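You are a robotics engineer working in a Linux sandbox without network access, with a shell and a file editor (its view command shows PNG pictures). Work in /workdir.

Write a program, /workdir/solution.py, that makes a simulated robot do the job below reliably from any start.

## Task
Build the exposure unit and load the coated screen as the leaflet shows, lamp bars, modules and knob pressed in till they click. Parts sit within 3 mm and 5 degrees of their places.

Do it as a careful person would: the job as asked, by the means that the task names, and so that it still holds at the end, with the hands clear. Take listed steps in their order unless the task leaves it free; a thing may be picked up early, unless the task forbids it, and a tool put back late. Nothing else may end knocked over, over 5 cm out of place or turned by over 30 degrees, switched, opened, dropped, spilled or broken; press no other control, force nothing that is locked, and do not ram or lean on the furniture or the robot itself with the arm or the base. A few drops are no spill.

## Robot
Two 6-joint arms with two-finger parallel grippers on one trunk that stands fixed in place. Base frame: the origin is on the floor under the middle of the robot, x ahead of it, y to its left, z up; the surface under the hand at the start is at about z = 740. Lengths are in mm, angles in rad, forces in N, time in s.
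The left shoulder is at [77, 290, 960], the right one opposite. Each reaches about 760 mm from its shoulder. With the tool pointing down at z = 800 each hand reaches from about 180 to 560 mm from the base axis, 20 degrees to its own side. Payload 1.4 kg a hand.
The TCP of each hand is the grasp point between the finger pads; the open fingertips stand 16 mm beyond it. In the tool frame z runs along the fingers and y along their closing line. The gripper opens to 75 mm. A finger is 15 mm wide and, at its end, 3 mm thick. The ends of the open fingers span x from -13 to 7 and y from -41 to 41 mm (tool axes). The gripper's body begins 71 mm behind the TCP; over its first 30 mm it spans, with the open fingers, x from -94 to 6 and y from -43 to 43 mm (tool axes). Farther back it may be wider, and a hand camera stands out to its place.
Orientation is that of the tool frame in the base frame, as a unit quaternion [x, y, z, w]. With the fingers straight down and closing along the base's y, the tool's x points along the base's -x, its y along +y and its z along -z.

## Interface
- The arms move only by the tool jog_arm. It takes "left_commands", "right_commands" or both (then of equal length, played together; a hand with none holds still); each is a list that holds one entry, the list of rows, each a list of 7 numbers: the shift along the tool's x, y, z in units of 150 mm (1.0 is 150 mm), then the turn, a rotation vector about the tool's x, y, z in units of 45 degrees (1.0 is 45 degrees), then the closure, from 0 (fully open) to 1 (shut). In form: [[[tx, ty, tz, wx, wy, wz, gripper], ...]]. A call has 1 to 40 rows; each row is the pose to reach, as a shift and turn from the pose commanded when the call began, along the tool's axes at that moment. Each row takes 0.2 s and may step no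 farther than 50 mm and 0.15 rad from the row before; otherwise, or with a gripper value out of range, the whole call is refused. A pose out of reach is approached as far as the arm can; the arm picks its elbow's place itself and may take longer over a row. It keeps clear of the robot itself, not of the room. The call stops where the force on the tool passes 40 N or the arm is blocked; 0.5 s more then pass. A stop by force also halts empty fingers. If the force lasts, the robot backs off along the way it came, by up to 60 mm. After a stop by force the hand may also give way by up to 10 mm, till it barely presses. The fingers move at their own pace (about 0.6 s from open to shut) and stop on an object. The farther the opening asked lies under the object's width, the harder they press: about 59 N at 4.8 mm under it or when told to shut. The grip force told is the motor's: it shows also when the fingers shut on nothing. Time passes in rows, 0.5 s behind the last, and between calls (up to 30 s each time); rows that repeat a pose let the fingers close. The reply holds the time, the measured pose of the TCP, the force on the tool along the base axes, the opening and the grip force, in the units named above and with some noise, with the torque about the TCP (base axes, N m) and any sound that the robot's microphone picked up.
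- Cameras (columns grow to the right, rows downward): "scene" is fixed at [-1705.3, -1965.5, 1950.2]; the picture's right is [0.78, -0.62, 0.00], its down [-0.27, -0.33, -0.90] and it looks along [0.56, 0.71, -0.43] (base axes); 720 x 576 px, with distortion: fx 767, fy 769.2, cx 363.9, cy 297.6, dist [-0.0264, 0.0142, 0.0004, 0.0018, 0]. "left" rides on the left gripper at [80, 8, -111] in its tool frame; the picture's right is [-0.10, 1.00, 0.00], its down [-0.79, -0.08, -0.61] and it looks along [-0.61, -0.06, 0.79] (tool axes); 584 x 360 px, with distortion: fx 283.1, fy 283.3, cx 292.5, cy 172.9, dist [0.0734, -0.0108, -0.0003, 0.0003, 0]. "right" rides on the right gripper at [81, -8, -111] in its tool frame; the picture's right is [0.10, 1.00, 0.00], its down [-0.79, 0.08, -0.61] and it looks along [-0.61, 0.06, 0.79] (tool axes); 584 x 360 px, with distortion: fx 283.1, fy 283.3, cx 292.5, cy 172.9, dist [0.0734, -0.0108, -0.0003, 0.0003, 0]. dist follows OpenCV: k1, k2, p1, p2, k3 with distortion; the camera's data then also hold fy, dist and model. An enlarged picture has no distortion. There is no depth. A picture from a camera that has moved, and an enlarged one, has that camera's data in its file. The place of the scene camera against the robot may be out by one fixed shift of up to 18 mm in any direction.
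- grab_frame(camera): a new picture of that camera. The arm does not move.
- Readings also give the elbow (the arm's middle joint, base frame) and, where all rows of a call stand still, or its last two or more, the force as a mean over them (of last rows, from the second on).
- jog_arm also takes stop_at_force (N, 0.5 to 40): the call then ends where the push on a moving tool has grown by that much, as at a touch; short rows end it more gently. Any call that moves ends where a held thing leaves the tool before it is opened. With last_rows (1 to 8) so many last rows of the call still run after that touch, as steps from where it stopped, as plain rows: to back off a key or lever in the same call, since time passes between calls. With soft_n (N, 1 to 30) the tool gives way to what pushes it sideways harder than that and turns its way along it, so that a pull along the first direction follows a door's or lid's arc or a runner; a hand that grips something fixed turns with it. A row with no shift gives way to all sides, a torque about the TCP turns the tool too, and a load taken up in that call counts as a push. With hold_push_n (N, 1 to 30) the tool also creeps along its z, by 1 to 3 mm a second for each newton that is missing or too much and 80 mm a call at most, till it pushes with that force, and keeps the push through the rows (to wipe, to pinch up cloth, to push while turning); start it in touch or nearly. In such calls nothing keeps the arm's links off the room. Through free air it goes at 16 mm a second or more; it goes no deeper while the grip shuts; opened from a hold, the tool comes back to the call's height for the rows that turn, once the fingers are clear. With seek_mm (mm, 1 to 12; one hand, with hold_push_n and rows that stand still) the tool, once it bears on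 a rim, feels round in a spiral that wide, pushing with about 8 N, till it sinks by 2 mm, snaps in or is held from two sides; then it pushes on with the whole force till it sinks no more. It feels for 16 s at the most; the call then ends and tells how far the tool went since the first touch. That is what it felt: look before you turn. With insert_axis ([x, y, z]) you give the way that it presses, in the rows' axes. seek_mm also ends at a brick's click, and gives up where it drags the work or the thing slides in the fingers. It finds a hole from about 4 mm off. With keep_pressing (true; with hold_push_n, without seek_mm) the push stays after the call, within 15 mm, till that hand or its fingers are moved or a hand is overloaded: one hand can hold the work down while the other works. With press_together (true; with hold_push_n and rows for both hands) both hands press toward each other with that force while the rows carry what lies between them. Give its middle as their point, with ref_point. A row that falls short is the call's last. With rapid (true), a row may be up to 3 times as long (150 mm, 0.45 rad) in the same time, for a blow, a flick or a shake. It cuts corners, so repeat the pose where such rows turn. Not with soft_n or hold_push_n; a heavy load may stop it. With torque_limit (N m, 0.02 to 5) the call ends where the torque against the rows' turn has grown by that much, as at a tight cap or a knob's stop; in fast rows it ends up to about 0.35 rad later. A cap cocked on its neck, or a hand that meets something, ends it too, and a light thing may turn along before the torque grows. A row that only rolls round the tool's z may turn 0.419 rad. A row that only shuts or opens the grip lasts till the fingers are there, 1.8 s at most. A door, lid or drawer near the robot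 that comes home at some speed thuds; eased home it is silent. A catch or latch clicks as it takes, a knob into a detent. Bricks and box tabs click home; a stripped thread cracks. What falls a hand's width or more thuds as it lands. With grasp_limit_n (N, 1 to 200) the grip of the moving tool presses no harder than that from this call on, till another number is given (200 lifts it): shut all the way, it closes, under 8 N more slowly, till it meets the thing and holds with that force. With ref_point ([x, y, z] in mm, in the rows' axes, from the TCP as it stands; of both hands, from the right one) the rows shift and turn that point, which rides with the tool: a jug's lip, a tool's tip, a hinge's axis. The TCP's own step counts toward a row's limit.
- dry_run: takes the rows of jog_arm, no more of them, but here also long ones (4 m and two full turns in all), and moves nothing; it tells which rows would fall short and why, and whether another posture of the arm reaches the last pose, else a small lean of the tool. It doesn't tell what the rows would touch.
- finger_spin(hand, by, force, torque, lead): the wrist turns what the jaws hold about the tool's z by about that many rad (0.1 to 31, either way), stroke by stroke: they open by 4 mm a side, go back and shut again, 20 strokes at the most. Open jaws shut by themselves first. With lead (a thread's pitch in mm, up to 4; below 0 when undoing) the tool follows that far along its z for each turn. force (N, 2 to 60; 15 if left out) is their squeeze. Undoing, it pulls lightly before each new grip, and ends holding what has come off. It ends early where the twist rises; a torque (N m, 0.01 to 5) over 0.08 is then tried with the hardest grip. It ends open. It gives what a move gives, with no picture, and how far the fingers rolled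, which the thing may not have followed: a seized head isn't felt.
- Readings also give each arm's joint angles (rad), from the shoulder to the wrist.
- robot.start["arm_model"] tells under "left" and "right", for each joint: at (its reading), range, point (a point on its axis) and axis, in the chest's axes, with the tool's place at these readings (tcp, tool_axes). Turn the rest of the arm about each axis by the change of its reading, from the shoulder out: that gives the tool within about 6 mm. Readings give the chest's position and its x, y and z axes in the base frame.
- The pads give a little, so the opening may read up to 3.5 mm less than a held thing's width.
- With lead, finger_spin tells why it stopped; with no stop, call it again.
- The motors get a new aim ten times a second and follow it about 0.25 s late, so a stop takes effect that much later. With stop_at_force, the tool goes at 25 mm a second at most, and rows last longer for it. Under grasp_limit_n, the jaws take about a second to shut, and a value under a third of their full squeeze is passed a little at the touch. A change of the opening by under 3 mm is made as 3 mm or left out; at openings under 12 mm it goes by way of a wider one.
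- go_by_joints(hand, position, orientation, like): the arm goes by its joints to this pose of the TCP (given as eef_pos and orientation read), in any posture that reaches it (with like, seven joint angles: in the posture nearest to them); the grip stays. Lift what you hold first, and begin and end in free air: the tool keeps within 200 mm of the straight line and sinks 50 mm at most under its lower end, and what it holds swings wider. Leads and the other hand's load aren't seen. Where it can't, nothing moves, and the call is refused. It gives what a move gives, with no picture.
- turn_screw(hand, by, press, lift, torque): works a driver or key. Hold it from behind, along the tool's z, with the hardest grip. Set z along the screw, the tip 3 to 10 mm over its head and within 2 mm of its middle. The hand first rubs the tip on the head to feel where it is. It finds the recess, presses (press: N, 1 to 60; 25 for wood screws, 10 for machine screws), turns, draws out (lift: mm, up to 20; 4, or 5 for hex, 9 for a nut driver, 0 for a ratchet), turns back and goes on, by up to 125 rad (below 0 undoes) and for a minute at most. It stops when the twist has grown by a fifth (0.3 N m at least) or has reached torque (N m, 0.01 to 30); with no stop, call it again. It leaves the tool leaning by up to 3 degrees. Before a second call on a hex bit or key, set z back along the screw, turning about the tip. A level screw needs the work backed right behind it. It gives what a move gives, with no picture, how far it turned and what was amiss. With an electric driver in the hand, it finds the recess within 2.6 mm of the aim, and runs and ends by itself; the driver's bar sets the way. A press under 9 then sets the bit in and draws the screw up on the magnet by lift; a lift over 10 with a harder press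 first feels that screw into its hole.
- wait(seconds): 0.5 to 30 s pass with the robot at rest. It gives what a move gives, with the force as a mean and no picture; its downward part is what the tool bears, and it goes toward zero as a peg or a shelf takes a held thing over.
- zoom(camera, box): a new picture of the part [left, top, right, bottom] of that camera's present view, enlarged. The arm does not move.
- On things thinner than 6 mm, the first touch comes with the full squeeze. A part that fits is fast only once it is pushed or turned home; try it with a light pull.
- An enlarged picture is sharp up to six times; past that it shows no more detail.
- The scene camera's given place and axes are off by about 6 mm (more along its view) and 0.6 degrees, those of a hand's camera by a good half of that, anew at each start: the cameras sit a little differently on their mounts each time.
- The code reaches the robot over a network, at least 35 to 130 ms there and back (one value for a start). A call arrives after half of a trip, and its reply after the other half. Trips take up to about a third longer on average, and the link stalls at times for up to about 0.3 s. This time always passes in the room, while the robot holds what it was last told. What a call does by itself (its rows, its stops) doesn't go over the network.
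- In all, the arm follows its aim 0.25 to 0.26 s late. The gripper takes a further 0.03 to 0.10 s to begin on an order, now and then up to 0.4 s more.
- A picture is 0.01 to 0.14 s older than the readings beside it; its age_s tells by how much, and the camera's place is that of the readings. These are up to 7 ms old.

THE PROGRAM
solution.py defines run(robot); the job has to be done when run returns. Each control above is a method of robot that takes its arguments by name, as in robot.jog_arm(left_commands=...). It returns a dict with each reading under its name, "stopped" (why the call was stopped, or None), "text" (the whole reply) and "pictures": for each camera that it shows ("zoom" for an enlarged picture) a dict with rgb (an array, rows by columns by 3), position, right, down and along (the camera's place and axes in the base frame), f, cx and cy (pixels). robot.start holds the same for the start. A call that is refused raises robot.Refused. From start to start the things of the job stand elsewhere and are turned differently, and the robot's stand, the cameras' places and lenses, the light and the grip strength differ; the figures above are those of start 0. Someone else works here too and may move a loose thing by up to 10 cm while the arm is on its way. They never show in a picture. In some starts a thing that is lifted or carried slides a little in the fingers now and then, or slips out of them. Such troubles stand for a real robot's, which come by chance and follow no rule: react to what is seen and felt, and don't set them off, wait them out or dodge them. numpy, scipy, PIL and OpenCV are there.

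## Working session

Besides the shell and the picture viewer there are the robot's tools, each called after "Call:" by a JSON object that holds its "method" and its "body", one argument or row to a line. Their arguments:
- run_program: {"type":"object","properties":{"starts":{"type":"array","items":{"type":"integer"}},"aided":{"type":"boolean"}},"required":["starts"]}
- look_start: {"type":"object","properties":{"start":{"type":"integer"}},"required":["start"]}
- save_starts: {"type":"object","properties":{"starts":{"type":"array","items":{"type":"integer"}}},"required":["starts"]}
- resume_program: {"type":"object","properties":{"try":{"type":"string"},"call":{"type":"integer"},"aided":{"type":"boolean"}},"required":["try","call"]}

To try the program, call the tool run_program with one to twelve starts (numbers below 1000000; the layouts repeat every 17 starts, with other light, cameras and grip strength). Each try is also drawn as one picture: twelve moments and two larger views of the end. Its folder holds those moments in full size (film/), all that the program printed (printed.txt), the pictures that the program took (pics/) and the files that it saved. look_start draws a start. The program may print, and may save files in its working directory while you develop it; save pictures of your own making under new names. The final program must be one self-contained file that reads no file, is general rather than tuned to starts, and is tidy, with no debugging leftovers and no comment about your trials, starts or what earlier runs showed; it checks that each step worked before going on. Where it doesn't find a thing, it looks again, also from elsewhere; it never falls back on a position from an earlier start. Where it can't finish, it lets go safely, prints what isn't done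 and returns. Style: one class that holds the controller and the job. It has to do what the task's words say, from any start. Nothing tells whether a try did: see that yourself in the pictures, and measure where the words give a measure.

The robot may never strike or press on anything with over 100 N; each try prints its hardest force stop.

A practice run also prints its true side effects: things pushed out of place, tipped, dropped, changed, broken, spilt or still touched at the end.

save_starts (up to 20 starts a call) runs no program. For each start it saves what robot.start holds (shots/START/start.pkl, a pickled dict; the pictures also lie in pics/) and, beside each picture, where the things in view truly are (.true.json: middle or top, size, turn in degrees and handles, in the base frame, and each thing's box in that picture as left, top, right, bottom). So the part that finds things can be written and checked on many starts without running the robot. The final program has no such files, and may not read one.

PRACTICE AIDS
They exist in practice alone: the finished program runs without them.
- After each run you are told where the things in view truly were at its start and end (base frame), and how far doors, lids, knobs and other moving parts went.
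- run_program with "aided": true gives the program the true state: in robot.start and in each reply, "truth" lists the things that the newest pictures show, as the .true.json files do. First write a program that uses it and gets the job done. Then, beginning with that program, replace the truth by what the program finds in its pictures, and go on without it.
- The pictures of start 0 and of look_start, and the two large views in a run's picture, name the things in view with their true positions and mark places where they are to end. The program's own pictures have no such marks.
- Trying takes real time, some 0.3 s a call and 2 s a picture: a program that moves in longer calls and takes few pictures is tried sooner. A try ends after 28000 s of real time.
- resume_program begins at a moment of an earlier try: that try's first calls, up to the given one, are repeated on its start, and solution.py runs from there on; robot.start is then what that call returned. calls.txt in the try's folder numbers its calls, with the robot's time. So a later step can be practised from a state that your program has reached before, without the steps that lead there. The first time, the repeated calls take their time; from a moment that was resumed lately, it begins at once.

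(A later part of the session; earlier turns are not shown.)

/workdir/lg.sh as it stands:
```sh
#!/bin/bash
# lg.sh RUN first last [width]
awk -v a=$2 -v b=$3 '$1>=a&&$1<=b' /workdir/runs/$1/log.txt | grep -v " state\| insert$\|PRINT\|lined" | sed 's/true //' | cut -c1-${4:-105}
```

Call:
{"method": "run_program", "body": {
  "starts": [28,32,19,24,27,29,31,39,47,50,40,42],
  "aided": true
}}

```text
start 28: the program ran to its end; ended at 2712 s after 1753 calls; force stops 0; side effects: none; picture: runs/026_start28/film.png
truly, at the start (base frame, mm): exposure unit case middle [567.0, 105.0, 759.0], turned -88.0 degrees; corner post middle [453.0, 320.0, 780.0], turned -74.0 degrees; corner post middle [393.0, 269.0, 771.0], turned -54.0 degrees; corner post middle [334.0, 417.0, 780.0], turned 66.0 degrees; corner post middle [338.0, 372.0, 780.0], turned 92.0 degrees; framed glass pane middle [602.0, 517.0, 755.0], turned 44.0 degrees; coated screen middle [378.0, 533.0, 758.0], turned 97.0 degrees; pressure pad middle [605.0, -144.0, 780.0], turned -87.0 degrees; ring weight middle [575.0, -330.0, 759.0], turned 76.0 degrees; lamp bar middle [520.0, -149.0, 757.0], turned -87.0 degrees; lamp bar middle [340.0, -58.0, 754.0], turned -90.0 degrees; lamp bar middle [432.0, -154.0, 757.0], turned -87.0 degrees; lamp bar middle [388.0, -157.0, 757.0], turned -87.0 degrees; lamp driver middle [328.0, -321.0, 764.0], turned -167.0 degrees; cooling fan middle [497.0, -282.0, 758.0], turned 3.0 degrees; switch module middle [468.0, -330.0, 760.0], turned 58.0 degrees
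truly, at the end (base frame, mm): exposure unit case middle [543.0, 106.0, 759.0], turned -87.0 degrees; corner post middle [617.0, 65.0, 783.0], turned -30.0 degrees; corner post middle [607.0, 237.0, 783.0], turned -53.0 degrees; corner post middle [475.0, 57.0, 783.0], turned -104.0 degrees; corner post middle [465.0, 228.0, 783.0], turned 47.0 degrees; framed glass pane middle [542.0, 148.0, 813.0], turned -87.0 degrees; coated screen middle [543.0, 146.0, 819.0], turned -87.0 degrees; pressure pad middle [543.0, 143.0, 843.0], turned 93.0 degrees; ring weight middle [543.0, 142.0, 845.0], turned -18.0 degrees; lamp bar middle [559.0, 147.0, 760.0], turned -87.0 degrees; lamp bar middle [523.0, 145.0, 760.0], turned -86.0 degrees; lamp bar middle [595.0, 150.0, 760.0], turned -87.0 degrees; lamp bar middle [487.0, 143.0, 760.0], turned -87.0 degrees; lamp driver middle [617.0, 11.0, 781.0], turned -86.0 degrees; cooling fan middle [561.0, 7.0, 775.0], turned 3.0 degrees; switch module middle [486.0, 21.0, 778.0], turned 4.0 degrees
Giving up.
Not in place: 1 x weight

start 32: the program ran to its end; ended at 1517 s after 960 calls; force stops 0; side effects: none; picture: runs/026_start32/film.png
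truly, at the start (base frame, mm): exposure unit case middle [488.0, 47.0, 759.0], turned 90.0 degrees; corner post middle [319.0, 213.0, 771.0], turned 151.0 degrees; corner post middle [525.0, 238.0, 780.0], turned -114.0 degrees; corner post middle [491.0, 288.0, 780.0], turned -56.0 degrees; corner post middle [425.0, 294.0, 780.0], turned -31.0 degrees; framed glass pane middle [582.0, 428.0, 755.0], turned 132.0 degrees; coated screen middle [353.0, 408.0, 758.0], turned -94.0 degrees; pressure pad middle [567.0, -191.0, 780.0], turned -87.0 degrees; ring weight middle [637.0, -306.0, 758.0], turned -31.0 degrees; lamp bar middle [482.0, -195.0, 757.0], turned -87.0 degrees; lamp bar middle [420.0, -220.0, 757.0], turned 54.0 degrees; lamp bar middle [301.0, -139.0, 757.0], turned 110.0 degrees; lamp bar middle [350.0, -201.0, 757.0], turned -87.0 degrees; lamp driver middle [508.0, -297.0, 764.0], turned 22.0 degrees; cooling fan middle [388.0, -308.0, 758.0], turned -168.0 degrees; switch module middle [293.0, -321.0, 760.0], turned -96.0 degrees
truly, at the end (base frame, mm): exposure unit case middle [460.0, 44.0, 759.0], turned 90.0 degrees; corner post middle [531.0, 90.0, 783.0], turned 74.0 degrees; corner post middle [389.0, -82.0, 783.0], turned -35.0 degrees; corner post middle [531.0, -82.0, 783.0], turned 33.0 degrees; corner post middle [389.0, 90.0, 783.0], turned -43.0 degrees; framed glass pane middle [460.0, 5.0, 813.0], turned 90.0 degrees; coated screen middle [461.0, 7.0, 819.0], turned 90.0 degrees; pressure pad middle [460.0, 4.0, 843.0], turned 90.0 degrees; ring weight middle [460.0, 5.0, 845.0], turned 26.0 degrees; lamp bar middle [406.0, 4.0, 760.0], turned 90.0 degrees; lamp bar middle [514.0, 4.0, 760.0], turned 90.0 degrees; lamp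 bar middle [442.0, 4.0, 760.0], turned 90.0 degrees; lamp bar middle [478.0, 4.0, 760.0], turned -90.0 degrees; lamp driver middle [392.0, 144.0, 781.0], turned 90.0 degrees; cooling fan middle [448.0, 144.0, 775.0], turned 90.0 degrees; switch module middle [522.0, 126.0, 778.0], turned 90.0 degrees
The unit is built and the screen is loaded.

start 19: the program ran to its end; ended at 1799 s after 1117 calls; force stops 0; side effects: none; picture: runs/026_start19/film.png
truly, at the start (base frame, mm): exposure unit case middle [490.0, 104.0, 759.0], turned -89.0 degrees; corner post middle [311.0, 461.0, 771.0], turned 98.0 degrees; corner post middle [453.0, 388.0, 780.0], turned -59.0 degrees; corner post middle [343.0, 234.0, 748.0], turned 0.0 degrees; corner post middle [499.0, 310.0, 780.0], turned -92.0 degrees; framed glass pane middle [626.0, 487.0, 755.0], turned 155.0 degrees; coated screen middle [419.0, 506.0, 758.0], turned 90.0 degrees; pressure pad middle [610.0, -150.0, 780.0], turned -84.0 degrees; ring weight middle [687.0, -323.0, 758.0], turned -16.0 degrees; lamp bar middle [526.0, -159.0, 757.0], turned -84.0 degrees; lamp bar middle [482.0, -163.0, 757.0], turned -84.0 degrees; lamp bar middle [335.0, -79.0, 754.0], turned -60.0 degrees; lamp bar middle [356.0, -218.0, 757.0], turned -8.0 degrees; lamp driver middle [554.0, -324.0, 764.0], turned -25.0 degrees; cooling fan middle [474.0, -294.0, 758.0], turned -84.0 degrees; switch module middle [376.0, -327.0, 760.0], turned -176.0 degrees
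truly, at the end (base frame, mm): exposure unit case middle [457.0, 99.0, 759.0], turned -89.0 degrees; corner post middle [386.0, 52.0, 783.0], turned -59.0 degrees; corner post middle [384.0, 224.0, 783.0], turned 103.0 degrees; corner post middle [528.0, 54.0, 783.0], turned 115.0 degrees; framed glass pane middle [457.0, 138.0, 813.0], turned 91.0 degrees; coated screen middle [457.0, 139.0, 819.0], turned -89.0 degrees; pressure pad middle [458.0, 138.0, 843.0], turned 91.0 degrees; ring weight middle [458.0, 138.0, 845.0], turned 55.0 degrees; lamp bar middle [510.0, 140.0, 760.0], turned 91.0 degrees; lamp bar middle [438.0, 139.0, 760.0], turned -89.0 degrees; lamp bar middle [474.0, 139.0, 760.0], turned -89.0 degrees; lamp bar middle [402.0, 138.0, 760.0], turned 91.0 degrees; lamp driver middle [526.0, 0.0, 781.0], turned -89.0 degrees; cooling fan middle [470.0, -1.0, 775.0], turned 1.0 degrees; switch module middle [396.0, 16.0, 778.0], turned -88.0 degrees; timer knob middle [397.0, -24.0, 776.0], turned -7.0 degrees
The unit is built and the screen is loaded.

start 24: the program ran to its end; ended at 1876 s after 1177 calls; force stops 0; side effects: none; picture: runs/026_start24/film.png
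truly, at the start (base frame, mm): exposure unit case middle [512.0, 195.0, 759.0], turned -89.0 degrees; corner post middle [441.0, 435.0, 780.0], turned -135.0 degrees; corner post middle [413.0, 383.0, 771.0], turned -3.0 degrees; corner post middle [315.0, 558.0, 771.0], turned 59.0 degrees; corner post middle [350.0, 387.0, 771.0], turned 136.0 degrees; framed glass pane middle [615.0, 583.0, 755.0], turned 81.0 degrees; coated screen middle [412.0, 574.0, 758.0], turned -91.0 degrees; pressure pad middle [615.0, -58.0, 780.0], turned -74.0 degrees; ring weight middle [691.0, -196.0, 757.0], turned 65.0 degrees; lamp bar middle [535.0, -40.0, 757.0], turned -90.0 degrees; lamp bar middle [491.0, -40.0, 757.0], turned -90.0 degrees; lamp bar middle [447.0, -40.0, 757.0], turned -90.0 degrees; lamp bar middle [354.0, 25.0, 757.0], turned 118.0 degrees; lamp driver middle [543.0, -191.0, 764.0], turned 28.0 degrees; cooling fan middle [368.0, -81.0, 758.0], turned 44.0 degrees; switch module middle [328.0, -182.0, 760.0], turned 133.0 degrees
truly, at the end (base frame, mm): exposure unit case middle [486.0, 196.0, 759.0], turned -89.0 degrees; corner post middle [557.0, 152.0, 783.0], turned 16.0 degrees; corner post middle [416.0, 149.0, 783.0], turned 93.0 degrees; corner post middle [412.0, 321.0, 783.0], turned -54.0 degrees; corner post middle [554.0, 324.0, 783.0], turned -72.0 degrees; framed glass pane middle [486.0, 237.0, 813.0], turned 91.0 degrees; coated screen middle [486.0, 237.0, 819.0], turned -89.0 degrees; pressure pad middle [486.0, 236.0, 843.0], turned 92.0 degrees; ring weight middle [485.0, 236.0, 845.0], turned -46.0 degrees; lamp bar middle [539.0, 237.0, 760.0], turned -89.0 degrees; lamp bar middle [467.0, 236.0, 760.0], turned 91.0 degrees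; lamp bar middle [431.0, 235.0, 760.0], turned -89.0 degrees; lamp bar middle [503.0, 237.0, 760.0], turned -89.0 degrees; lamp driver middle [556.0, 98.0, 781.0], turned 91.0 degrees; cooling fan middle [500.0, 96.0, 775.0], turned -89.0 degrees; switch module middle [425.0, 113.0, 778.0], turned -179.0 degrees
The unit is built and the screen is loaded.

start 27: the program ran to its end; ended at 1969 s after 1243 calls; force stops 0; side effects: none; picture: runs/026_start27/film.png
truly, at the start (base frame, mm): exposure unit case middle [477.0, 25.0, 759.0], turned 0.0 degrees; corner post middle [573.0, 222.0, 780.0], turned 34.0 degrees; corner post middle [345.0, 280.0, 780.0], turned -109.0 degrees; corner post middle [279.0, 182.0, 748.0], turned -1.0 degrees; corner post middle [264.0, 408.0, 771.0], turned 73.0 degrees; framed glass pane middle [567.0, 406.0, 755.0], turned 149.0 degrees; coated screen middle [355.0, 380.0, 758.0], turned -90.0 degrees; pressure pad middle [576.0, -204.0, 780.0], turned -90.0 degrees; ring weight middle [554.0, -314.0, 760.0], turned 1.0 degrees; lamp bar middle [491.0, -205.0, 757.0], turned -90.0 degrees; lamp bar middle [443.0, -176.0, 757.0], turned -77.0 degrees; lamp bar middle [403.0, -205.0, 757.0], turned -90.0 degrees; lamp bar middle [359.0, -205.0, 757.0], turned -90.0 degrees; lamp driver middle [289.0, -352.0, 764.0], turned -104.0 degrees; cooling fan middle [577.0, -382.0, 758.0], turned 52.0 degrees; switch module middle [616.0, -291.0, 760.0], turned -74.0 degrees
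truly, at the end (base frame, mm): exposure unit case middle [449.0, 24.0, 759.0], turned 0.0 degrees; corner post middle [495.0, -47.0, 783.0], turned 142.0 degrees; corner post middle [322.0, 94.0, 783.0], turned 8.0 degrees; corner post middle [494.0, 95.0, 783.0], turned 169.0 degrees; framed glass pane middle [409.0, 24.0, 813.0], turned 180.0 degrees; coated screen middle [410.0, 25.0, 819.0], turned 0.0 degrees; pressure pad middle [410.0, 24.0, 843.0], turned 0.0 degrees; ring weight middle [409.0, 24.0, 845.0], turned -169.0 degrees; lamp bar middle [409.0, 42.0, 760.0], turned -179.0 degrees; lamp bar middle [409.0, -30.0, 760.0], turned -179.0 degrees; lamp bar middle [409.0, 6.0, 760.0], turned 1.0 degrees; lamp bar middle [408.0, 78.0, 760.0], turned -180.0 degrees; lamp driver middle [548.0, 93.0, 781.0], turned 1.0 degrees; cooling fan middle [548.0, 36.0, 775.0], turned 0.0 degrees; switch module middle [531.0, -38.0, 778.0], turned -90.0 degrees; timer knob middle [571.0, -37.0, 776.0], turned -37.0 degrees
The unit is built and the screen is loaded.

start 29: the program ran to its end; ended at 1507 s after 934 calls; force stops 0; side effects: none; picture: runs/026_start29/film.png
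truly, at the start (base frame, mm): exposure unit case middle [356.0, -1.0, 759.0], turned -100.0 degrees; corner post middle [266.0, 345.0, 771.0], turned -157.0 degrees; corner post middle [421.0, 192.0, 780.0], turned 3.0 degrees; corner post middle [262.0, 278.0, 771.0], turned -123.0 degrees; corner post middle [326.0, 208.0, 780.0], turned -120.0 degrees; framed glass pane middle [548.0, 351.0, 755.0], turned 62.0 degrees; coated screen middle [355.0, 330.0, 758.0], turned -90.0 degrees; pressure pad middle [570.0, -240.0, 780.0], turned -90.0 degrees; ring weight middle [571.0, -409.0, 760.0], turned -159.0 degrees; lamp bar middle [314.0, -287.0, 757.0], turned -92.0 degrees; lamp bar middle [441.0, -240.0, 757.0], turned -90.0 degrees; lamp bar middle [397.0, -240.0, 757.0], turned -90.0 degrees; lamp bar middle [353.0, -240.0, 757.0], turned -90.0 degrees; lamp driver middle [417.0, -434.0, 761.0], turned -44.0 degrees; cooling fan middle [390.0, -354.0, 758.0], turned 90.0 degrees; switch module middle [286.0, -388.0, 760.0], turned 5.0 degrees
truly, at the end (base frame, mm): exposure unit case middle [356.0, -1.0, 759.0], turned -100.0 degrees; corner post middle [278.0, -34.0, 783.0], turned -91.0 degrees; corner post middle [418.0, -59.0, 783.0], turned -22.0 degrees; corner post middle [447.0, 111.0, 783.0], turned -28.0 degrees; corner post middle [308.0, 136.0, 783.0], turned -179.0 degrees; framed glass pane middle [362.0, 38.0, 813.0], turned -100.0 degrees; coated screen middle [362.0, 38.0, 819.0], turned -100.0 degrees; pressure pad middle [363.0, 36.0, 843.0], turned -101.0 degrees; ring weight middle [362.0, 37.0, 845.0], turned -91.0 degrees; lamp bar middle [345.0, 41.0, 760.0], turned -100.0 degrees; lamp bar middle [381.0, 35.0, 760.0],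 turned 80.0 degrees; lamp bar middle [416.0, 29.0, 760.0], turned 80.0 degrees; lamp bar middle [310.0, 48.0, 760.0], turned -100.0 degrees; lamp driver middle [406.0, -111.0, 781.0], turned 80.0 degrees; cooling fan middle [350.0, -102.0, 775.0], turned 170.0 degrees; timer knob middle [274.0, -110.0, 776.0], turned -139.0 degrees
The unit is built and the screen is loaded.

start 31: the program ran to its end; ended at 1706 s after 997 calls; force stops 0; side effects: none; picture: runs/026_start31/film.png
truly, at the start (base frame, mm): exposure unit case middle [500.0, 0.0, 759.0], turned -90.0 degrees; corner post middle [588.0, 147.0, 770.0], turned -169.0 degrees; corner post middle [690.0, 251.0, 771.0], turned 101.0 degrees; corner post middle [356.0, 274.0, 780.0], turned -17.0 degrees; corner post middle [475.0, 147.0, 771.0], turned 147.0 degrees; framed glass pane middle [635.0, 374.0, 755.0], turned 10.0 degrees; coated screen middle [397.0, 406.0, 758.0], turned 6.0 degrees; pressure pad middle [620.0, -240.0, 780.0], turned -90.0 degrees; ring weight middle [620.0, -370.0, 760.0], turned -90.0 degrees; lamp bar middle [359.0, -225.0, 757.0], turned -85.0 degrees; lamp bar middle [490.0, -203.0, 757.0], turned -148.0 degrees; lamp bar middle [521.0, -418.0, 757.0], turned -177.0 degrees; lamp bar middle [403.0, -240.0, 757.0], turned -90.0 degrees; lamp driver middle [537.0, -354.0, 764.0], turned 133.0 degrees; cooling fan middle [689.0, -377.0, 755.0], turned -115.0 degrees; switch module middle [422.0, -351.0, 760.0], turned 145.0 degrees
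truly, at the end (base frame, mm): exposure unit case middle [475.0, 8.0, 759.0], turned -90.0 degrees; corner post middle [545.0, -38.0, 783.0], turned 77.0 degrees; corner post middle [404.0, -37.0, 783.0], turned -64.0 degrees; corner post middle [546.0, 134.0, 783.0], turned 7.0 degrees; corner post middle [404.0, 134.0, 783.0], turned -158.0 degrees; framed glass pane middle [476.0, 47.0, 813.0], turned -90.0 degrees; coated screen middle [476.0, 48.0, 819.0], turned -90.0 degrees; pressure pad middle [476.0, 46.0, 843.0], turned 90.0 degrees; ring weight middle [476.0, 47.0, 845.0], turned -45.0 degrees; lamp driver middle [542.0, -92.0, 781.0], turned 90.0 degrees; cooling fan middle [486.0, -92.0, 775.0], turned 90.0 degrees; switch module middle [412.0, -73.0, 778.0], turned 90.0 degrees; timer knob middle [412.0, -113.0, 776.0], turned -10.0 degrees; red peg middle [370.0, -500.0, 748.0], turned -20.0 degrees; red peg middle [370.0, -578.0, 748.0], turned 10.0 degrees; red peg middle [370.0, -656.0, 748.0], turned -8.0 degrees
The unit is built and the screen is loaded.

start 39: the program ran to its end; ended at 2307 s after 1564 calls; force stops 0; side effects: none; picture: runs/026_start39/film.png
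truly, at the start (base frame, mm): exposure unit case middle [530.0, 210.0, 759.0], turned -89.0 degrees; corner post middle [546.0, 413.0, 780.0], turned -19.0 degrees; corner post middle [670.0, 360.0, 771.0], turned 53.0 degrees; corner post middle [385.0, 362.0, 771.0], turned -106.0 degrees; corner post middle [454.0, 469.0, 780.0], turned 171.0 degrees; framed glass pane middle [650.0, 562.0, 755.0], turned -172.0 degrees; coated screen middle [377.0, 588.0, 758.0], turned -109.0 degrees; pressure pad middle [617.0, -39.0, 780.0], turned -92.0 degrees; ring weight middle [644.0, -224.0, 759.0], turned 135.0 degrees; lamp bar middle [297.0, -177.0, 747.0], turned -88.0 degrees; lamp bar middle [513.0, -14.0, 757.0], turned 62.0 degrees; lamp bar middle [444.0, -31.0, 757.0], turned -92.0 degrees; lamp bar middle [340.0, -10.0, 757.0], turned -144.0 degrees; lamp driver middle [674.0, -151.0, 763.0], turned 8.0 degrees; cooling fan middle [407.0, -218.0, 756.0], turned -78.0 degrees; switch module middle [560.0, -160.0, 760.0], turned -21.0 degrees
truly, at the end (base frame, mm): exposure unit case middle [525.0, 210.0, 759.0], turned -89.0 degrees; corner post middle [595.0, 337.0, 783.0], turned 35.0 degrees; corner post middle [597.0, 165.0, 783.0], turned -8.0 degrees; corner post middle [455.0, 163.0, 783.0], turned -111.0 degrees; corner post middle [453.0, 335.0, 783.0], turned -174.0 degrees; framed glass pane middle [526.0, 249.0, 813.0], turned -89.0 degrees; coated screen middle [525.0, 247.0, 819.0], turned -89.0 degrees; pressure pad middle [525.0, 247.0, 843.0], turned 91.0 degrees; ring weight middle [525.0, 248.0, 845.0], turned 20.0 degrees; lamp bar middle [543.0, 251.0, 760.0], turned -90.0 degrees; lamp bar middle [507.0, 250.0, 760.0], turned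 -89.0 degrees; lamp bar middle [471.0, 250.0, 760.0], turned 91.0 degrees; lamp driver middle [594.0, 111.0, 781.0], turned 91.0 degrees; cooling fan middle [538.0, 110.0, 776.0], turned 91.0 degrees; switch module middle [464.0, 128.0, 778.0], turned 91.0 degrees; red peg middle [370.0, -456.0, 748.0], turned -8.0 degrees
The unit is built and the screen is loaded.

start 47: the program ran to its end; ended at 1430 s after 856 calls; force stops 0; side effects: none; picture: runs/026_start47/film.png
truly, at the start (base frame, mm): exposure unit case middle [425.0, 42.0, 759.0], turned 20.0 degrees; corner post middle [345.0, 178.0, 748.0], turned -4.0 degrees; corner post middle [593.0, 216.0, 780.0], turned -119.0 degrees; corner post middle [493.0, 210.0, 780.0], turned -88.0 degrees; corner post middle [393.0, 322.0, 780.0], turned -15.0 degrees; framed glass pane middle [584.0, 410.0, 755.0], turned -141.0 degrees; coated screen middle [352.0, 463.0, 758.0], turned 179.0 degrees; pressure pad middle [626.0, -263.0, 779.0], turned 175.0 degrees; ring weight middle [610.0, -378.0, 758.0], turned 168.0 degrees; lamp bar middle [528.0, -236.0, 757.0], turned -83.0 degrees; lamp bar middle [437.0, -201.0, 757.0], turned -96.0 degrees; lamp bar middle [393.0, -196.0, 757.0], turned -96.0 degrees; lamp bar middle [414.0, -320.0, 757.0], turned -178.0 degrees; lamp driver middle [306.0, -316.0, 764.0], turned -115.0 degrees; cooling fan middle [403.0, -373.0, 758.0], turned 167.0 degrees; switch module middle [339.0, -401.0, 752.0], turned -16.0 degrees
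truly, at the end (base frame, mm): exposure unit case middle [426.0, 42.0, 759.0], turned 20.0 degrees; corner post middle [493.0, -9.0, 783.0], turned 179.0 degrees; corner post middle [444.0, 124.0, 783.0], turned 87.0 degrees; corner post middle [283.0, 65.0, 783.0], turned -83.0 degrees; corner post middle [332.0, -69.0, 783.0], turned 131.0 degrees; framed glass pane middle [389.0, 27.0, 813.0], turned -160.0 degrees; coated screen middle [390.0, 28.0, 819.0], turned -159.0 degrees; pressure pad middle [389.0, 27.0, 843.0], turned -160.0 degrees; ring weight middle [389.0, 28.0, 845.0], turned -10.0 degrees; lamp bar middle [407.0, -23.0, 760.0], turned -159.0 degrees; lamp bar middle [382.0, 45.0, 760.0], turned -160.0 degrees; lamp bar middle [394.0, 11.0, 760.0], turned -159.0 degrees; lamp bar middle [369.0, 78.0, 760.0], turned -160.0 degrees; lamp driver middle [496.0, 140.0, 781.0], turned 20.0 degrees; cooling fan middle [515.0, 87.0, 775.0], turned -160.0 degrees; switch module middle [524.0, 12.0, 779.0], turned -159.0 degrees
The unit is built and the screen is loaded.

start 50: the program ran to its end; ended at 1770 s after 1062 calls; force stops 0; side effects: none; picture: runs/026_start50/film.png
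truly, at the start (base frame, mm): exposure unit case middle [542.0, 5.0, 759.0], turned -86.0 degrees; corner post middle [500.0, 268.0, 780.0], turned 70.0 degrees; corner post middle [419.0, 209.0, 780.0], turned -71.0 degrees; corner post middle [488.0, 229.0, 780.0], turned -56.0 degrees; corner post middle [542.0, 285.0, 780.0], turned 87.0 degrees; framed glass pane middle [615.0, 401.0, 755.0], turned -11.0 degrees; coated screen middle [398.0, 394.0, 758.0], turned 166.0 degrees; pressure pad middle [605.0, -235.0, 780.0], turned -89.0 degrees; ring weight middle [449.0, -384.0, 760.0], turned -53.0 degrees; lamp bar middle [520.0, -237.0, 757.0], turned -89.0 degrees; lamp bar middle [476.0, -238.0, 757.0], turned -89.0 degrees; lamp bar middle [432.0, -238.0, 757.0], turned -89.0 degrees; lamp bar middle [333.0, -210.0, 757.0], turned -130.0 degrees; lamp driver middle [561.0, -345.0, 764.0], turned 44.0 degrees; cooling fan middle [684.0, -422.0, 753.0], turned -49.0 degrees; switch module middle [579.0, -439.0, 752.0], turned 169.0 degrees
truly, at the end (base frame, mm): exposure unit case middle [514.0, 7.0, 759.0], turned -86.0 degrees; corner post middle [588.0, -34.0, 783.0], turned 103.0 degrees; corner post middle [433.0, 126.0, 783.0], turned -9.0 degrees; framed glass pane middle [512.0, 46.0, 813.0], turned -85.0 degrees; coated screen middle [513.0, 46.0, 819.0], turned 95.0 degrees; pressure pad middle [512.0, 46.0, 843.0], turned 95.0 degrees; ring weight middle [512.0, 46.0, 845.0], turned -130.0 degrees; lamp bar middle [457.0, 42.0, 760.0], turned -85.0 degrees; lamp driver middle [590.0, -88.0, 781.0], turned 95.0 degrees; cooling fan middle [534.0, -92.0, 775.0], turned -175.0 degrees; red peg middle [370.0, -500.0, 748.0], turned -20.0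 degrees; red peg middle [370.0, -578.0, 748.0], turned 10.0 degrees; red peg middle [370.0, -656.0, 748.0], turned -8.0 degrees; parts board middle [501.0, 323.0, 750.0], turned -91.0 degrees; parts board middle [486.0, -292.0, 744.0], turned -89.0 degrees; red peg middle [370.0, -734.0, 748.0], turned 22.0 degrees
The unit is built and the screen is loaded.

start 40: the program ran to its end; ended at 1429 s after 858 calls; force stops 0; side effects: none; picture: runs/026_start40/film.png
truly, at the start (base frame, mm): exposure unit case middle [531.0, -1.0, 759.0], turned -90.0 degrees; corner post middle [561.0, 147.0, 770.0], turned -128.0 degrees; corner post middle [311.0, 226.0, 771.0], turned -44.0 degrees; corner post middle [310.0, 342.0, 771.0], turned 170.0 degrees; corner post middle [517.0, 146.0, 770.0], turned -13.0 degrees; framed glass pane middle [590.0, 295.0, 755.0], turned -90.0 degrees; coated screen middle [405.0, 330.0, 758.0], turned -90.0 degrees; pressure pad middle [614.0, -263.0, 780.0], turned -94.0 degrees; ring weight middle [592.0, -413.0, 760.0], turned -150.0 degrees; lamp bar middle [332.0, -176.0, 757.0], turned 118.0 degrees; lamp bar middle [482.0, -280.0, 757.0], turned 74.0 degrees; lamp bar middle [534.0, -271.0, 757.0], turned -103.0 degrees; lamp bar middle [407.0, -282.0, 757.0], turned -98.0 degrees; lamp driver middle [526.0, -388.0, 764.0], turned -94.0 degrees; cooling fan middle [466.0, -402.0, 758.0], turned 93.0 degrees; switch module middle [361.0, -406.0, 760.0], turned 112.0 degrees
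truly, at the end (base frame, mm): exposure unit case middle [503.0, 7.0, 759.0], turned -91.0 degrees; corner post middle [431.0, -39.0, 783.0], turned -40.0 degrees; corner post middle [433.0, 133.0, 783.0], turned -178.0 degrees; corner post middle [574.0, 132.0, 783.0], turned -12.0 degrees; corner post middle [573.0, -40.0, 783.0], turned 101.0 degrees; framed glass pane middle [503.0, 46.0, 813.0], turned -90.0 degrees; coated screen middle [503.0, 47.0, 819.0], turned -90.0 degrees; pressure pad middle [503.0, 45.0, 843.0], turned -90.0 degrees; ring weight middle [504.0, 46.0, 845.0], turned 138.0 degrees; lamp bar middle [557.0, 46.0, 760.0], turned -90.0 degrees; lamp bar middle [521.0, 47.0, 760.0], turned 90.0 degrees; lamp bar middle [449.0, 47.0, 760.0], turned -90.0 degrees; lamp bar middle [485.0, 47.0, 760.0], turned -90.0 degrees; lamp driver middle [570.0, -94.0, 781.0], turned 90.0 degrees; cooling fan middle [514.0, -93.0, 775.0], turned 90.0 degrees; switch module middle [440.0, -75.0, 778.0], turned 180.0 degrees
The unit is built and the screen is loaded.

start 42: the program ran to its end; ended at 1642 s after 1062 calls; force stops 0; side effects: none; picture: runs/026_start42/film.png
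truly, at the start (base frame, mm): exposure unit case middle [500.0, 50.0, 759.0], turned -90.0 degrees; corner post middle [349.0, 205.0, 771.0], turned 64.0 degrees; corner post middle [386.0, 268.0, 780.0], turned -143.0 degrees; corner post middle [461.0, 211.0, 771.0], turned 88.0 degrees; corner post middle [563.0, 290.0, 780.0], turned 106.0 degrees; framed glass pane middle [606.0, 419.0, 755.0], turned -15.0 degrees; coated screen middle [397.0, 435.0, 758.0], turned 72.0 degrees; pressure pad middle [621.0, -219.0, 780.0], turned -93.0 degrees; ring weight middle [387.0, -366.0, 760.0], turned -171.0 degrees; lamp bar middle [537.0, -215.0, 757.0], turned -93.0 degrees; lamp bar middle [493.0, -213.0, 757.0], turned -93.0 degrees; lamp bar middle [449.0, -211.0, 757.0], turned -93.0 degrees; lamp bar middle [341.0, -194.0, 757.0], turned -89.0 degrees; lamp driver middle [401.0, -240.0, 764.0], turned -103.0 degrees; cooling fan middle [662.0, -371.0, 758.0], turned -147.0 degrees; switch module middle [517.0, -350.0, 760.0], turned -155.0 degrees
truly, at the end (base frame, mm): exposure unit case middle [469.0, 58.0, 759.0], turned -90.0 degrees; corner post middle [398.0, 12.0, 783.0], turned -5.0 degrees; corner post middle [398.0, 184.0, 783.0], turned -178.0 degrees; corner post middle [540.0, 184.0, 783.0], turned 102.0 degrees; framed glass pane middle [470.0, 97.0, 813.0], turned -90.0 degrees; coated screen middle [470.0, 97.0, 819.0], turned -90.0 degrees; pressure pad middle [469.0, 96.0, 843.0], turned -90.0 degrees; ring weight middle [468.0, 97.0, 845.0], turned -127.0 degrees; lamp bar middle [415.0, 98.0, 760.0], turned -90.0 degrees; lamp bar middle [451.0, 98.0, 760.0], turned -90.0 degrees; lamp bar middle [487.0, 98.0, 760.0], turned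 -90.0 degrees; lamp bar middle [523.0, 98.0, 760.0], turned -90.0 degrees; lamp driver middle [537.0, -42.0, 781.0], turned -90.0 degrees; cooling fan middle [481.0, -42.0, 775.0], turned -179.0 degrees; switch module middle [407.0, -24.0, 778.0], turned -90.0 degrees; red peg middle [370.0, -450.0, 748.0], turned -20.0 degrees
The unit is built and the screen is loaded.
```

```bash
cd /workdir; mkdir -p old/v026; cp src/*.py old/v026/; cat runs/026_start39/printed.txt | cut -c1-200; python3 sm.py '026_*' | sed 's/[0-9]* stack screen.*//' | grep -v "p1 F0 $" | cut -c1-200; for s in 28 32 39 29 31 42; do echo $s; grep -h "^[0-9]* \(stack\|check pane\)" runs/026_start$s/log.txt | sed 's/true //g' | cut -c1-130; done
```

```text
The unit is built and the screen is loaded.
== 026_start19 1117 end; cpu 233 plans 27 snaps 8
  372 bar 7.2 r@515 -165 769 t7 -> r@414 -69 759 t7 STAGE | s0 p0 F0 377 SB the bar is no longer where it was
  514 knob 1.1 r@325 -312 771 t7 -> r@329 -25 787 t7 | s44 p7 F26* 
== 026_start24 1177 end; cpu 214 plans 27 snaps 8
  520 knob 7.4 r@398 -252 758 t44 ask2 -> r@345 64 785 t45 | s19 p5 F33* 
  1068 weight 0.8 l@373 -42 771 t7 -> l@485 236 855 t7 | s0 p0 F0 1078 stopped in row 4 (left hand): the held thing left the tool; the comm; 1078 SB the left arm was stopped (stopped in row 4 (
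== 026_start27 1243 end; cpu 283 plans 20 snaps 8
  458 fan 7.4 r@577 -382 776 t23 ask3 -> r@489 41 792 t22 | s27 p5 F33* 
  625 driver 3.3 l@332 -176 775 t22 -> l@492 100 793 t22 | s27 p6 F33* 
== 026_start28 1753 end; cpu 322 plans 23 snaps 8
  874 weight 1.0 l@373 6 762 t15 -> l@541 144 854 t14 | s20 p1 F0 956 SB the weight does not sit in its place; 1197 SB a weight is not to be found; 1313 SB a weight is not to be found; 1435 SB a weigh
== 026_start29 934 end; cpu 203 plans 21 snaps 8
  690 pad 2.4 r@568 -232 807 t22 -> r@361 40 869 t22 | s0 p0 F0 696 SB the pad is no longer where it was
== 026_start31 997 end; cpu 238 plans 25 snaps 8
  394 bar 5.1 r@405 -240 771 t22 -> r@449 46 774 t22 | s3 p1 F22* 421 SB there is no way to take the fan
  827 screen 1.0 l@365 353 778 t7 -> l@419 87 838 t7 | s0 p0 F0 839 stopped in row 4 (left hand): the held thing left the tool; the comm; 839 SB the left arm was stopped (stopped in row 4 (
== 026_start32 960 end; cpu 196 plans 21 snaps 8
  661 pane 1.1 l@523 379 768 t0 -> l@379 4 825 t0 | s23 p3 F0 
  786 pad 3.2 r@556 -190 807 t14 -> r@450 2 869 t14 | s26 p3 F0 
== 026_start39 1564 end; cpu 256 plans 29 snaps 8
  428 fan 6.1 r@402 -218 773 t9 ask4 -> r@402 114 792 t22 | s43 p8 F33 638 SB the fan does not go in
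  665 fan 6.5 r@404 -217 773 t9 ask3 -> r@401 112 792 t22 | s11 p2 F26* 722 heard: pop']
  1024 pane 1.6 l@427 9 768 t0 -> l@442 255 825 t0 | s0 p0 F0 1043 stopped in row 1 (left hand): the held thing left the tool; the comm; 1043 SB the left arm was stopped (stopped in row 1 (
  1055 pane 1.2 l@444 255 828 t7 -> l@446 255 827 t7 | s38 p7 F0 
  1168 screen 1.1 l@300 578 778 t7 -> l@462 221 838 t7 | s0 p0 F0 1178 stopped in row 5 (left hand): the held thing left the tool; the comm; 1178 SB the left arm was stopped (stopped in row 5 (
  1388 pad 0.9 l@413 -52 807 t15 -> l@516 257 869 t14 | s5 p1 F0 1419 SB the pad does not sit in its place
== 026_start40 858 end; cpu 195 plans 22 snaps 8
== 026_start42 1062 end; cpu 228 plans 20 snaps 8
  359 fan 8.8 r@663 -373 774 t17 ask17 m18 -> r@413 -47 793 t7 | s20 p3 F29* 
  521 knob 7.9 r@376 -298 767 t45 ask3 -> r@342 -74 785 t45 | s16 p4 F26* 
  726 post 1.4 l@566 288 790 t14 -> l@468 6 794 t14 | s19 p3 F0 
  957 weight 3.8 r@388 -365 770 t29 -> r@466 98 853 t30 | s21 p2 F0 
== 026_start47 856 end; cpu 215 plans 22 snaps 8
  690 screen 1.0 l@321 516 777 t7 -> l@337 63 838 t7 | s14 p2 F0 
== 026_start50 1062 end; cpu 267 plans 23 snaps 8
  404 bar 1.9 r@438 -239 769 t7 -> r@382 47 772 t7 | s0 p0 F0 407 SB the bar is no longer where it was
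  639 switch 16.8 r@581 -442 760 t40 ask1 m18 -> r@348 -347 769 t40 STAGE | s0 p0 F0 646 SB the fingers did not get the switch
28
714 check pane [1.1 0.8 0] [1 1.] 0.99
751 stack screen [-1.5 -0.7 0] [-0 0.1] 0.98
775 stack screen [-0.7 0.2 0] [0 1.1] 0.94
842 stack screen [-1 0.8] [0 1.1] pad [-0.4 0.7 0] [0 1.1] 0.88
32
744 check pane [1.2 0.2 0] [1 -0.] 0.96
786 stack screen [0.2 -1.4 0] [1 -1.] 0.91
887 stack screen [1.5 -0.9] [3 -1.] pad [-1 -1 0.] [0 -0.] 0.95
959 stack screen [1.2 -1.4] [3 -1.] pad [-0.8 -0.7] [0 -0.] weight [-0 -0.9 0] [1 -0.] 1.00
39
1168 check pane [1.3 1.6 0] [1 1.7] 0.99
1230 stack screen [0 -2.1 0] [-1 -0.3] 0.97
1251 stack screen [-2 0.7 0] [-1 1.7] 0.87
1280 stack screen [-1.3 -2.1 0] [-0 -0.3] 0.95
1359 stack screen [0.8 0.1 0] [1 1.7] 0.94
1469 stack screen [0.4 0.1] [1 1.7] pad [0.1 0.1 0] [1 1.7] 0.90
1563 stack screen [0.9 0] [3 0.6] pad [0.8 -1] [3 0.6] weight [-0.3 -1.1 0] [2 0.7] 1.00
29
663 check pane [0.8 -0.8 0] [1.5 -0.7] 0.96
690 stack screen [0.2 0.1 0] [1.5 -0.7] 0.92
768 stack screen [0.1 0.6] [1.5 -0.7] pad [-0.5 1.1 0] [0.2 1.1] 0.87
810 stack screen [-0 -2.6] [0.6 -0.9] pad [-0.7 -0.7] [1.5 -0.7] weight [-1.5 -2.5 0] [1.5 -0.7] 0.91
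836 stack screen [-0.8 1.6] [0.6 -0.9] pad [0.3 0.2] [2.5 -0.5] weight [-1.1 -1.6 0] [1.4 0.3] 0.96
862 stack screen [-1.4 -2.8] [0.6 -0.9] pad [-2 -1.1] [2.3 0.5] weight [-1.4 -0.7 0] [1.2 1.3] 0.97
933 stack screen [0.9 0.1] [0.6 -0.9] pad [0.8 0.2] [2.3 0.5] weight [0.7 0.6 0] [1.5 -0.7] 0.93
31
827 check pane [0.9 0.8 0] [1 1.] 0.99
886 stack screen [-0.6 -0.4 0] [0 1.] 0.94
950 stack screen [-0.2 -1.2] [0 1.] pad [0.6 -0.1 0] [1 1.] 0.94
996 stack screen [-0.1 0.3] [0 1.] pad [0.7 0.2] [2 1.] weight [-0.4 0 0] [1 1.] 1.00
42
854 check pane [0.8 0.4 0] [1 1.] 0.98
893 stack screen [0.4 -1 0] [1 0.] 0.98
957 stack screen [0.5 -0.5] [1 0.] pad [0.5 -0.1 0] [1 1.] 0.86
1026 stack screen [0.7 0.6] [1 2.] pad [1.2 3.6] [2 5.] weight [0.8 4.1 0] [2 5.] 0.99
1061 stack screen [0.3 1] [1 1.] pad [0.9 -0] [2 0.] weight [-0.3 -1.1 0] [1 -1.] 0.99
```

```bash
cd /workdir; ./lg.sh 026_start28 884 965 110 | grep -v "correct\|picked" | tail -32; echo; ./lg.sh 026_start39 700 724 120
```

```text
907 refit screen 0.67 n87 [-1.5 -5.3 1.9 -0.1 0.1 -0.4]
907 refit unit 1.00 n63 [0.6 3.6 0.7 0 -0 0.2]
907 see 1.00 [0.2 8.6 30.1 -0.1 0 0.1] [542 145 873] y-18 T0
909 refit screen 0.84 n63 [-0.2 -4.4 1.8 -0.2 -0 -0.2]
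909 refit unit 1.00 n61 [0.4 4.1 0.9 0 -0 0.2]
909 see 1.00 [0.6 7.4 20.9 -0.2 0.1 0.4] [543 144 864] y-18 T0
911 refit screen 0.85 n61 [-0.3 -5.3 2 -0.2 -0 -0.2]
911 refit unit 1.00 n60 [0.3 4.9 1.2 0.1 -0 0.2]
911 see 1.00 [0.9 5.8 12.2 -0.2 0 0.4] [543 143 855] y-18 T0
913 refit screen 0.91 n57 [-0 -6.6 1.8 -0.2 -0 -0.2]
913 see 0.95 [0.3 10 2.4 -0.1 0.2 0.6] [543 140 845] y-17 T0
916 see 0.95 [0.9 10.1 1.5 0.2 0.4 0.7] [543 140 845] y-17 T0
921 see 0.93 [0.4 9.8 1.6 0.6 0.3 0.8] [543 138 845] y-17 T0
926 see 0.97 [0.2 10.2 1.6 0.8 0.1 1.2] [543 138 845] y-17 T1
931 refit unit 1.00 n53 [-0.1 5.9 0.1 0 0 0.3]
931 see 1.00 [0.5 5 1.8 1.3 0.2 1.3] [543 138 845] y-17 T1
936 refit screen 0.98 n52 [-0 -6.8 0.9 -0.1 -0 -0.3]
936 refit unit 1.00 n54 [-0.1 5.8 0.1 0 0 0.3]
936 see 1.00 [0.5 5 1.8 1.6 0.2 1.7] [543 138 845] y-16 T1
941 refit screen 0.98 n53 [0.5 -5.6 1.4 -0.2 -0 -0.3]
941 see 0.97 [0.5 8.8 1.8 1.9 0.1 1.8] [544 137 845] y-17 T1
946 refit screen 0.98 n53 [-0 -3.4 1.2 -0.1 -0 -0.4]
946 see 0.95 [0.7 8.5 1.7 2.1 -0 2] [544 137 845] y-16 T1
956 refit unit 0.72 n166 [-1.3 7.5 1.1 0 0.8 0.2]
956 refit unit 0.58 n165 [-0.9 -8.1 2.9 0.7 -0.5 1]
956 refit screen 0.69 n298 [2.2 -4.4 1.6 1.6 4.3 0.7]
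956 refit pad 0.61 n241 [-5 5.8 9.5 3.5 -1.1 -0.7]
956 refit weight 0.48 n184 [-7.4 3.2 13 -3.9 -0.6 5]
956 SETBACK in check_seated the weight does not sit in its place
958 case [539.2 81.9 740] y-88.2 T0.0 [543 106 759] y-87 T0
958 find_again
964 inspect weight 0.64 [535.8 133.5 849.7] y-127.8 T0.9 [543 142 845] y-18 T0

700 see 0.94 [0.4 -0.8 9.5 0.1 -0 0.2] [412 114 785] y90 T1
702 see 0.94 [0.6 -0.2 10.3 0.1 -0 0.1] [412 115 786] y90 T1
704 see 0.95 [1.1 -0.2 12 0.1 -0.2 -0.3] [412 115 787] y90 T1
706 see 0.93 [-0.7 -0.7 6.3 -0 0.1 -0] [410 114 781] y90 T1
708 see 0.95 [1.2 0.5 10.7 -0 -0.1 -0] [412 115 786] y90 T1
710 see 0.94 [-1.5 0 7.7 -0.3 0.1 -0] [410 115 783] y90 T1
712 see 0.93 [-2.6 -0.4 7.8 -0.2 0.4 0.4] [409 115 783] y91 T1
715 bear -4 [-0.7 -2 0.3 -0.5 0.4 0.1] [411 113 776] y90 T1 F 2.5
716 see 0.93 [-0.5 -1.7 1.3 -0.4 0.4 0] [411 113 776] y90 T1
718 bear -9 [-1.1 -2.7 -0.3 -0.5 0.5 -0] [411 113 776] y91 T1 F 9.1
719 bear -14 [-1 -4 -0.8 -0.5 0.6 -0.1] [411 113 776] y91 T1 F 13.1
720 >> ['heard: snap']
720 bear -19 [-2.9 -4.4 -2.7 -1 0.6 0] [411 114 775] y90 T1 F 17.8
721 bear -4 [-0.2 -2.3 0.3 -0.4 0.2 -0] [411 114 775] y91 T1 F 5.0
722 >> ['heard: pop']
722 bear 0 [0.3 -1.7 2.5 -0.1 -0 0] [411 113 776] y91 T1 F 1.0
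724 plan driver 22.3 r@[665 -145 773] tilt41 ask3 m16 -> r@[458 112 789] tilt59 ask0 m8
```

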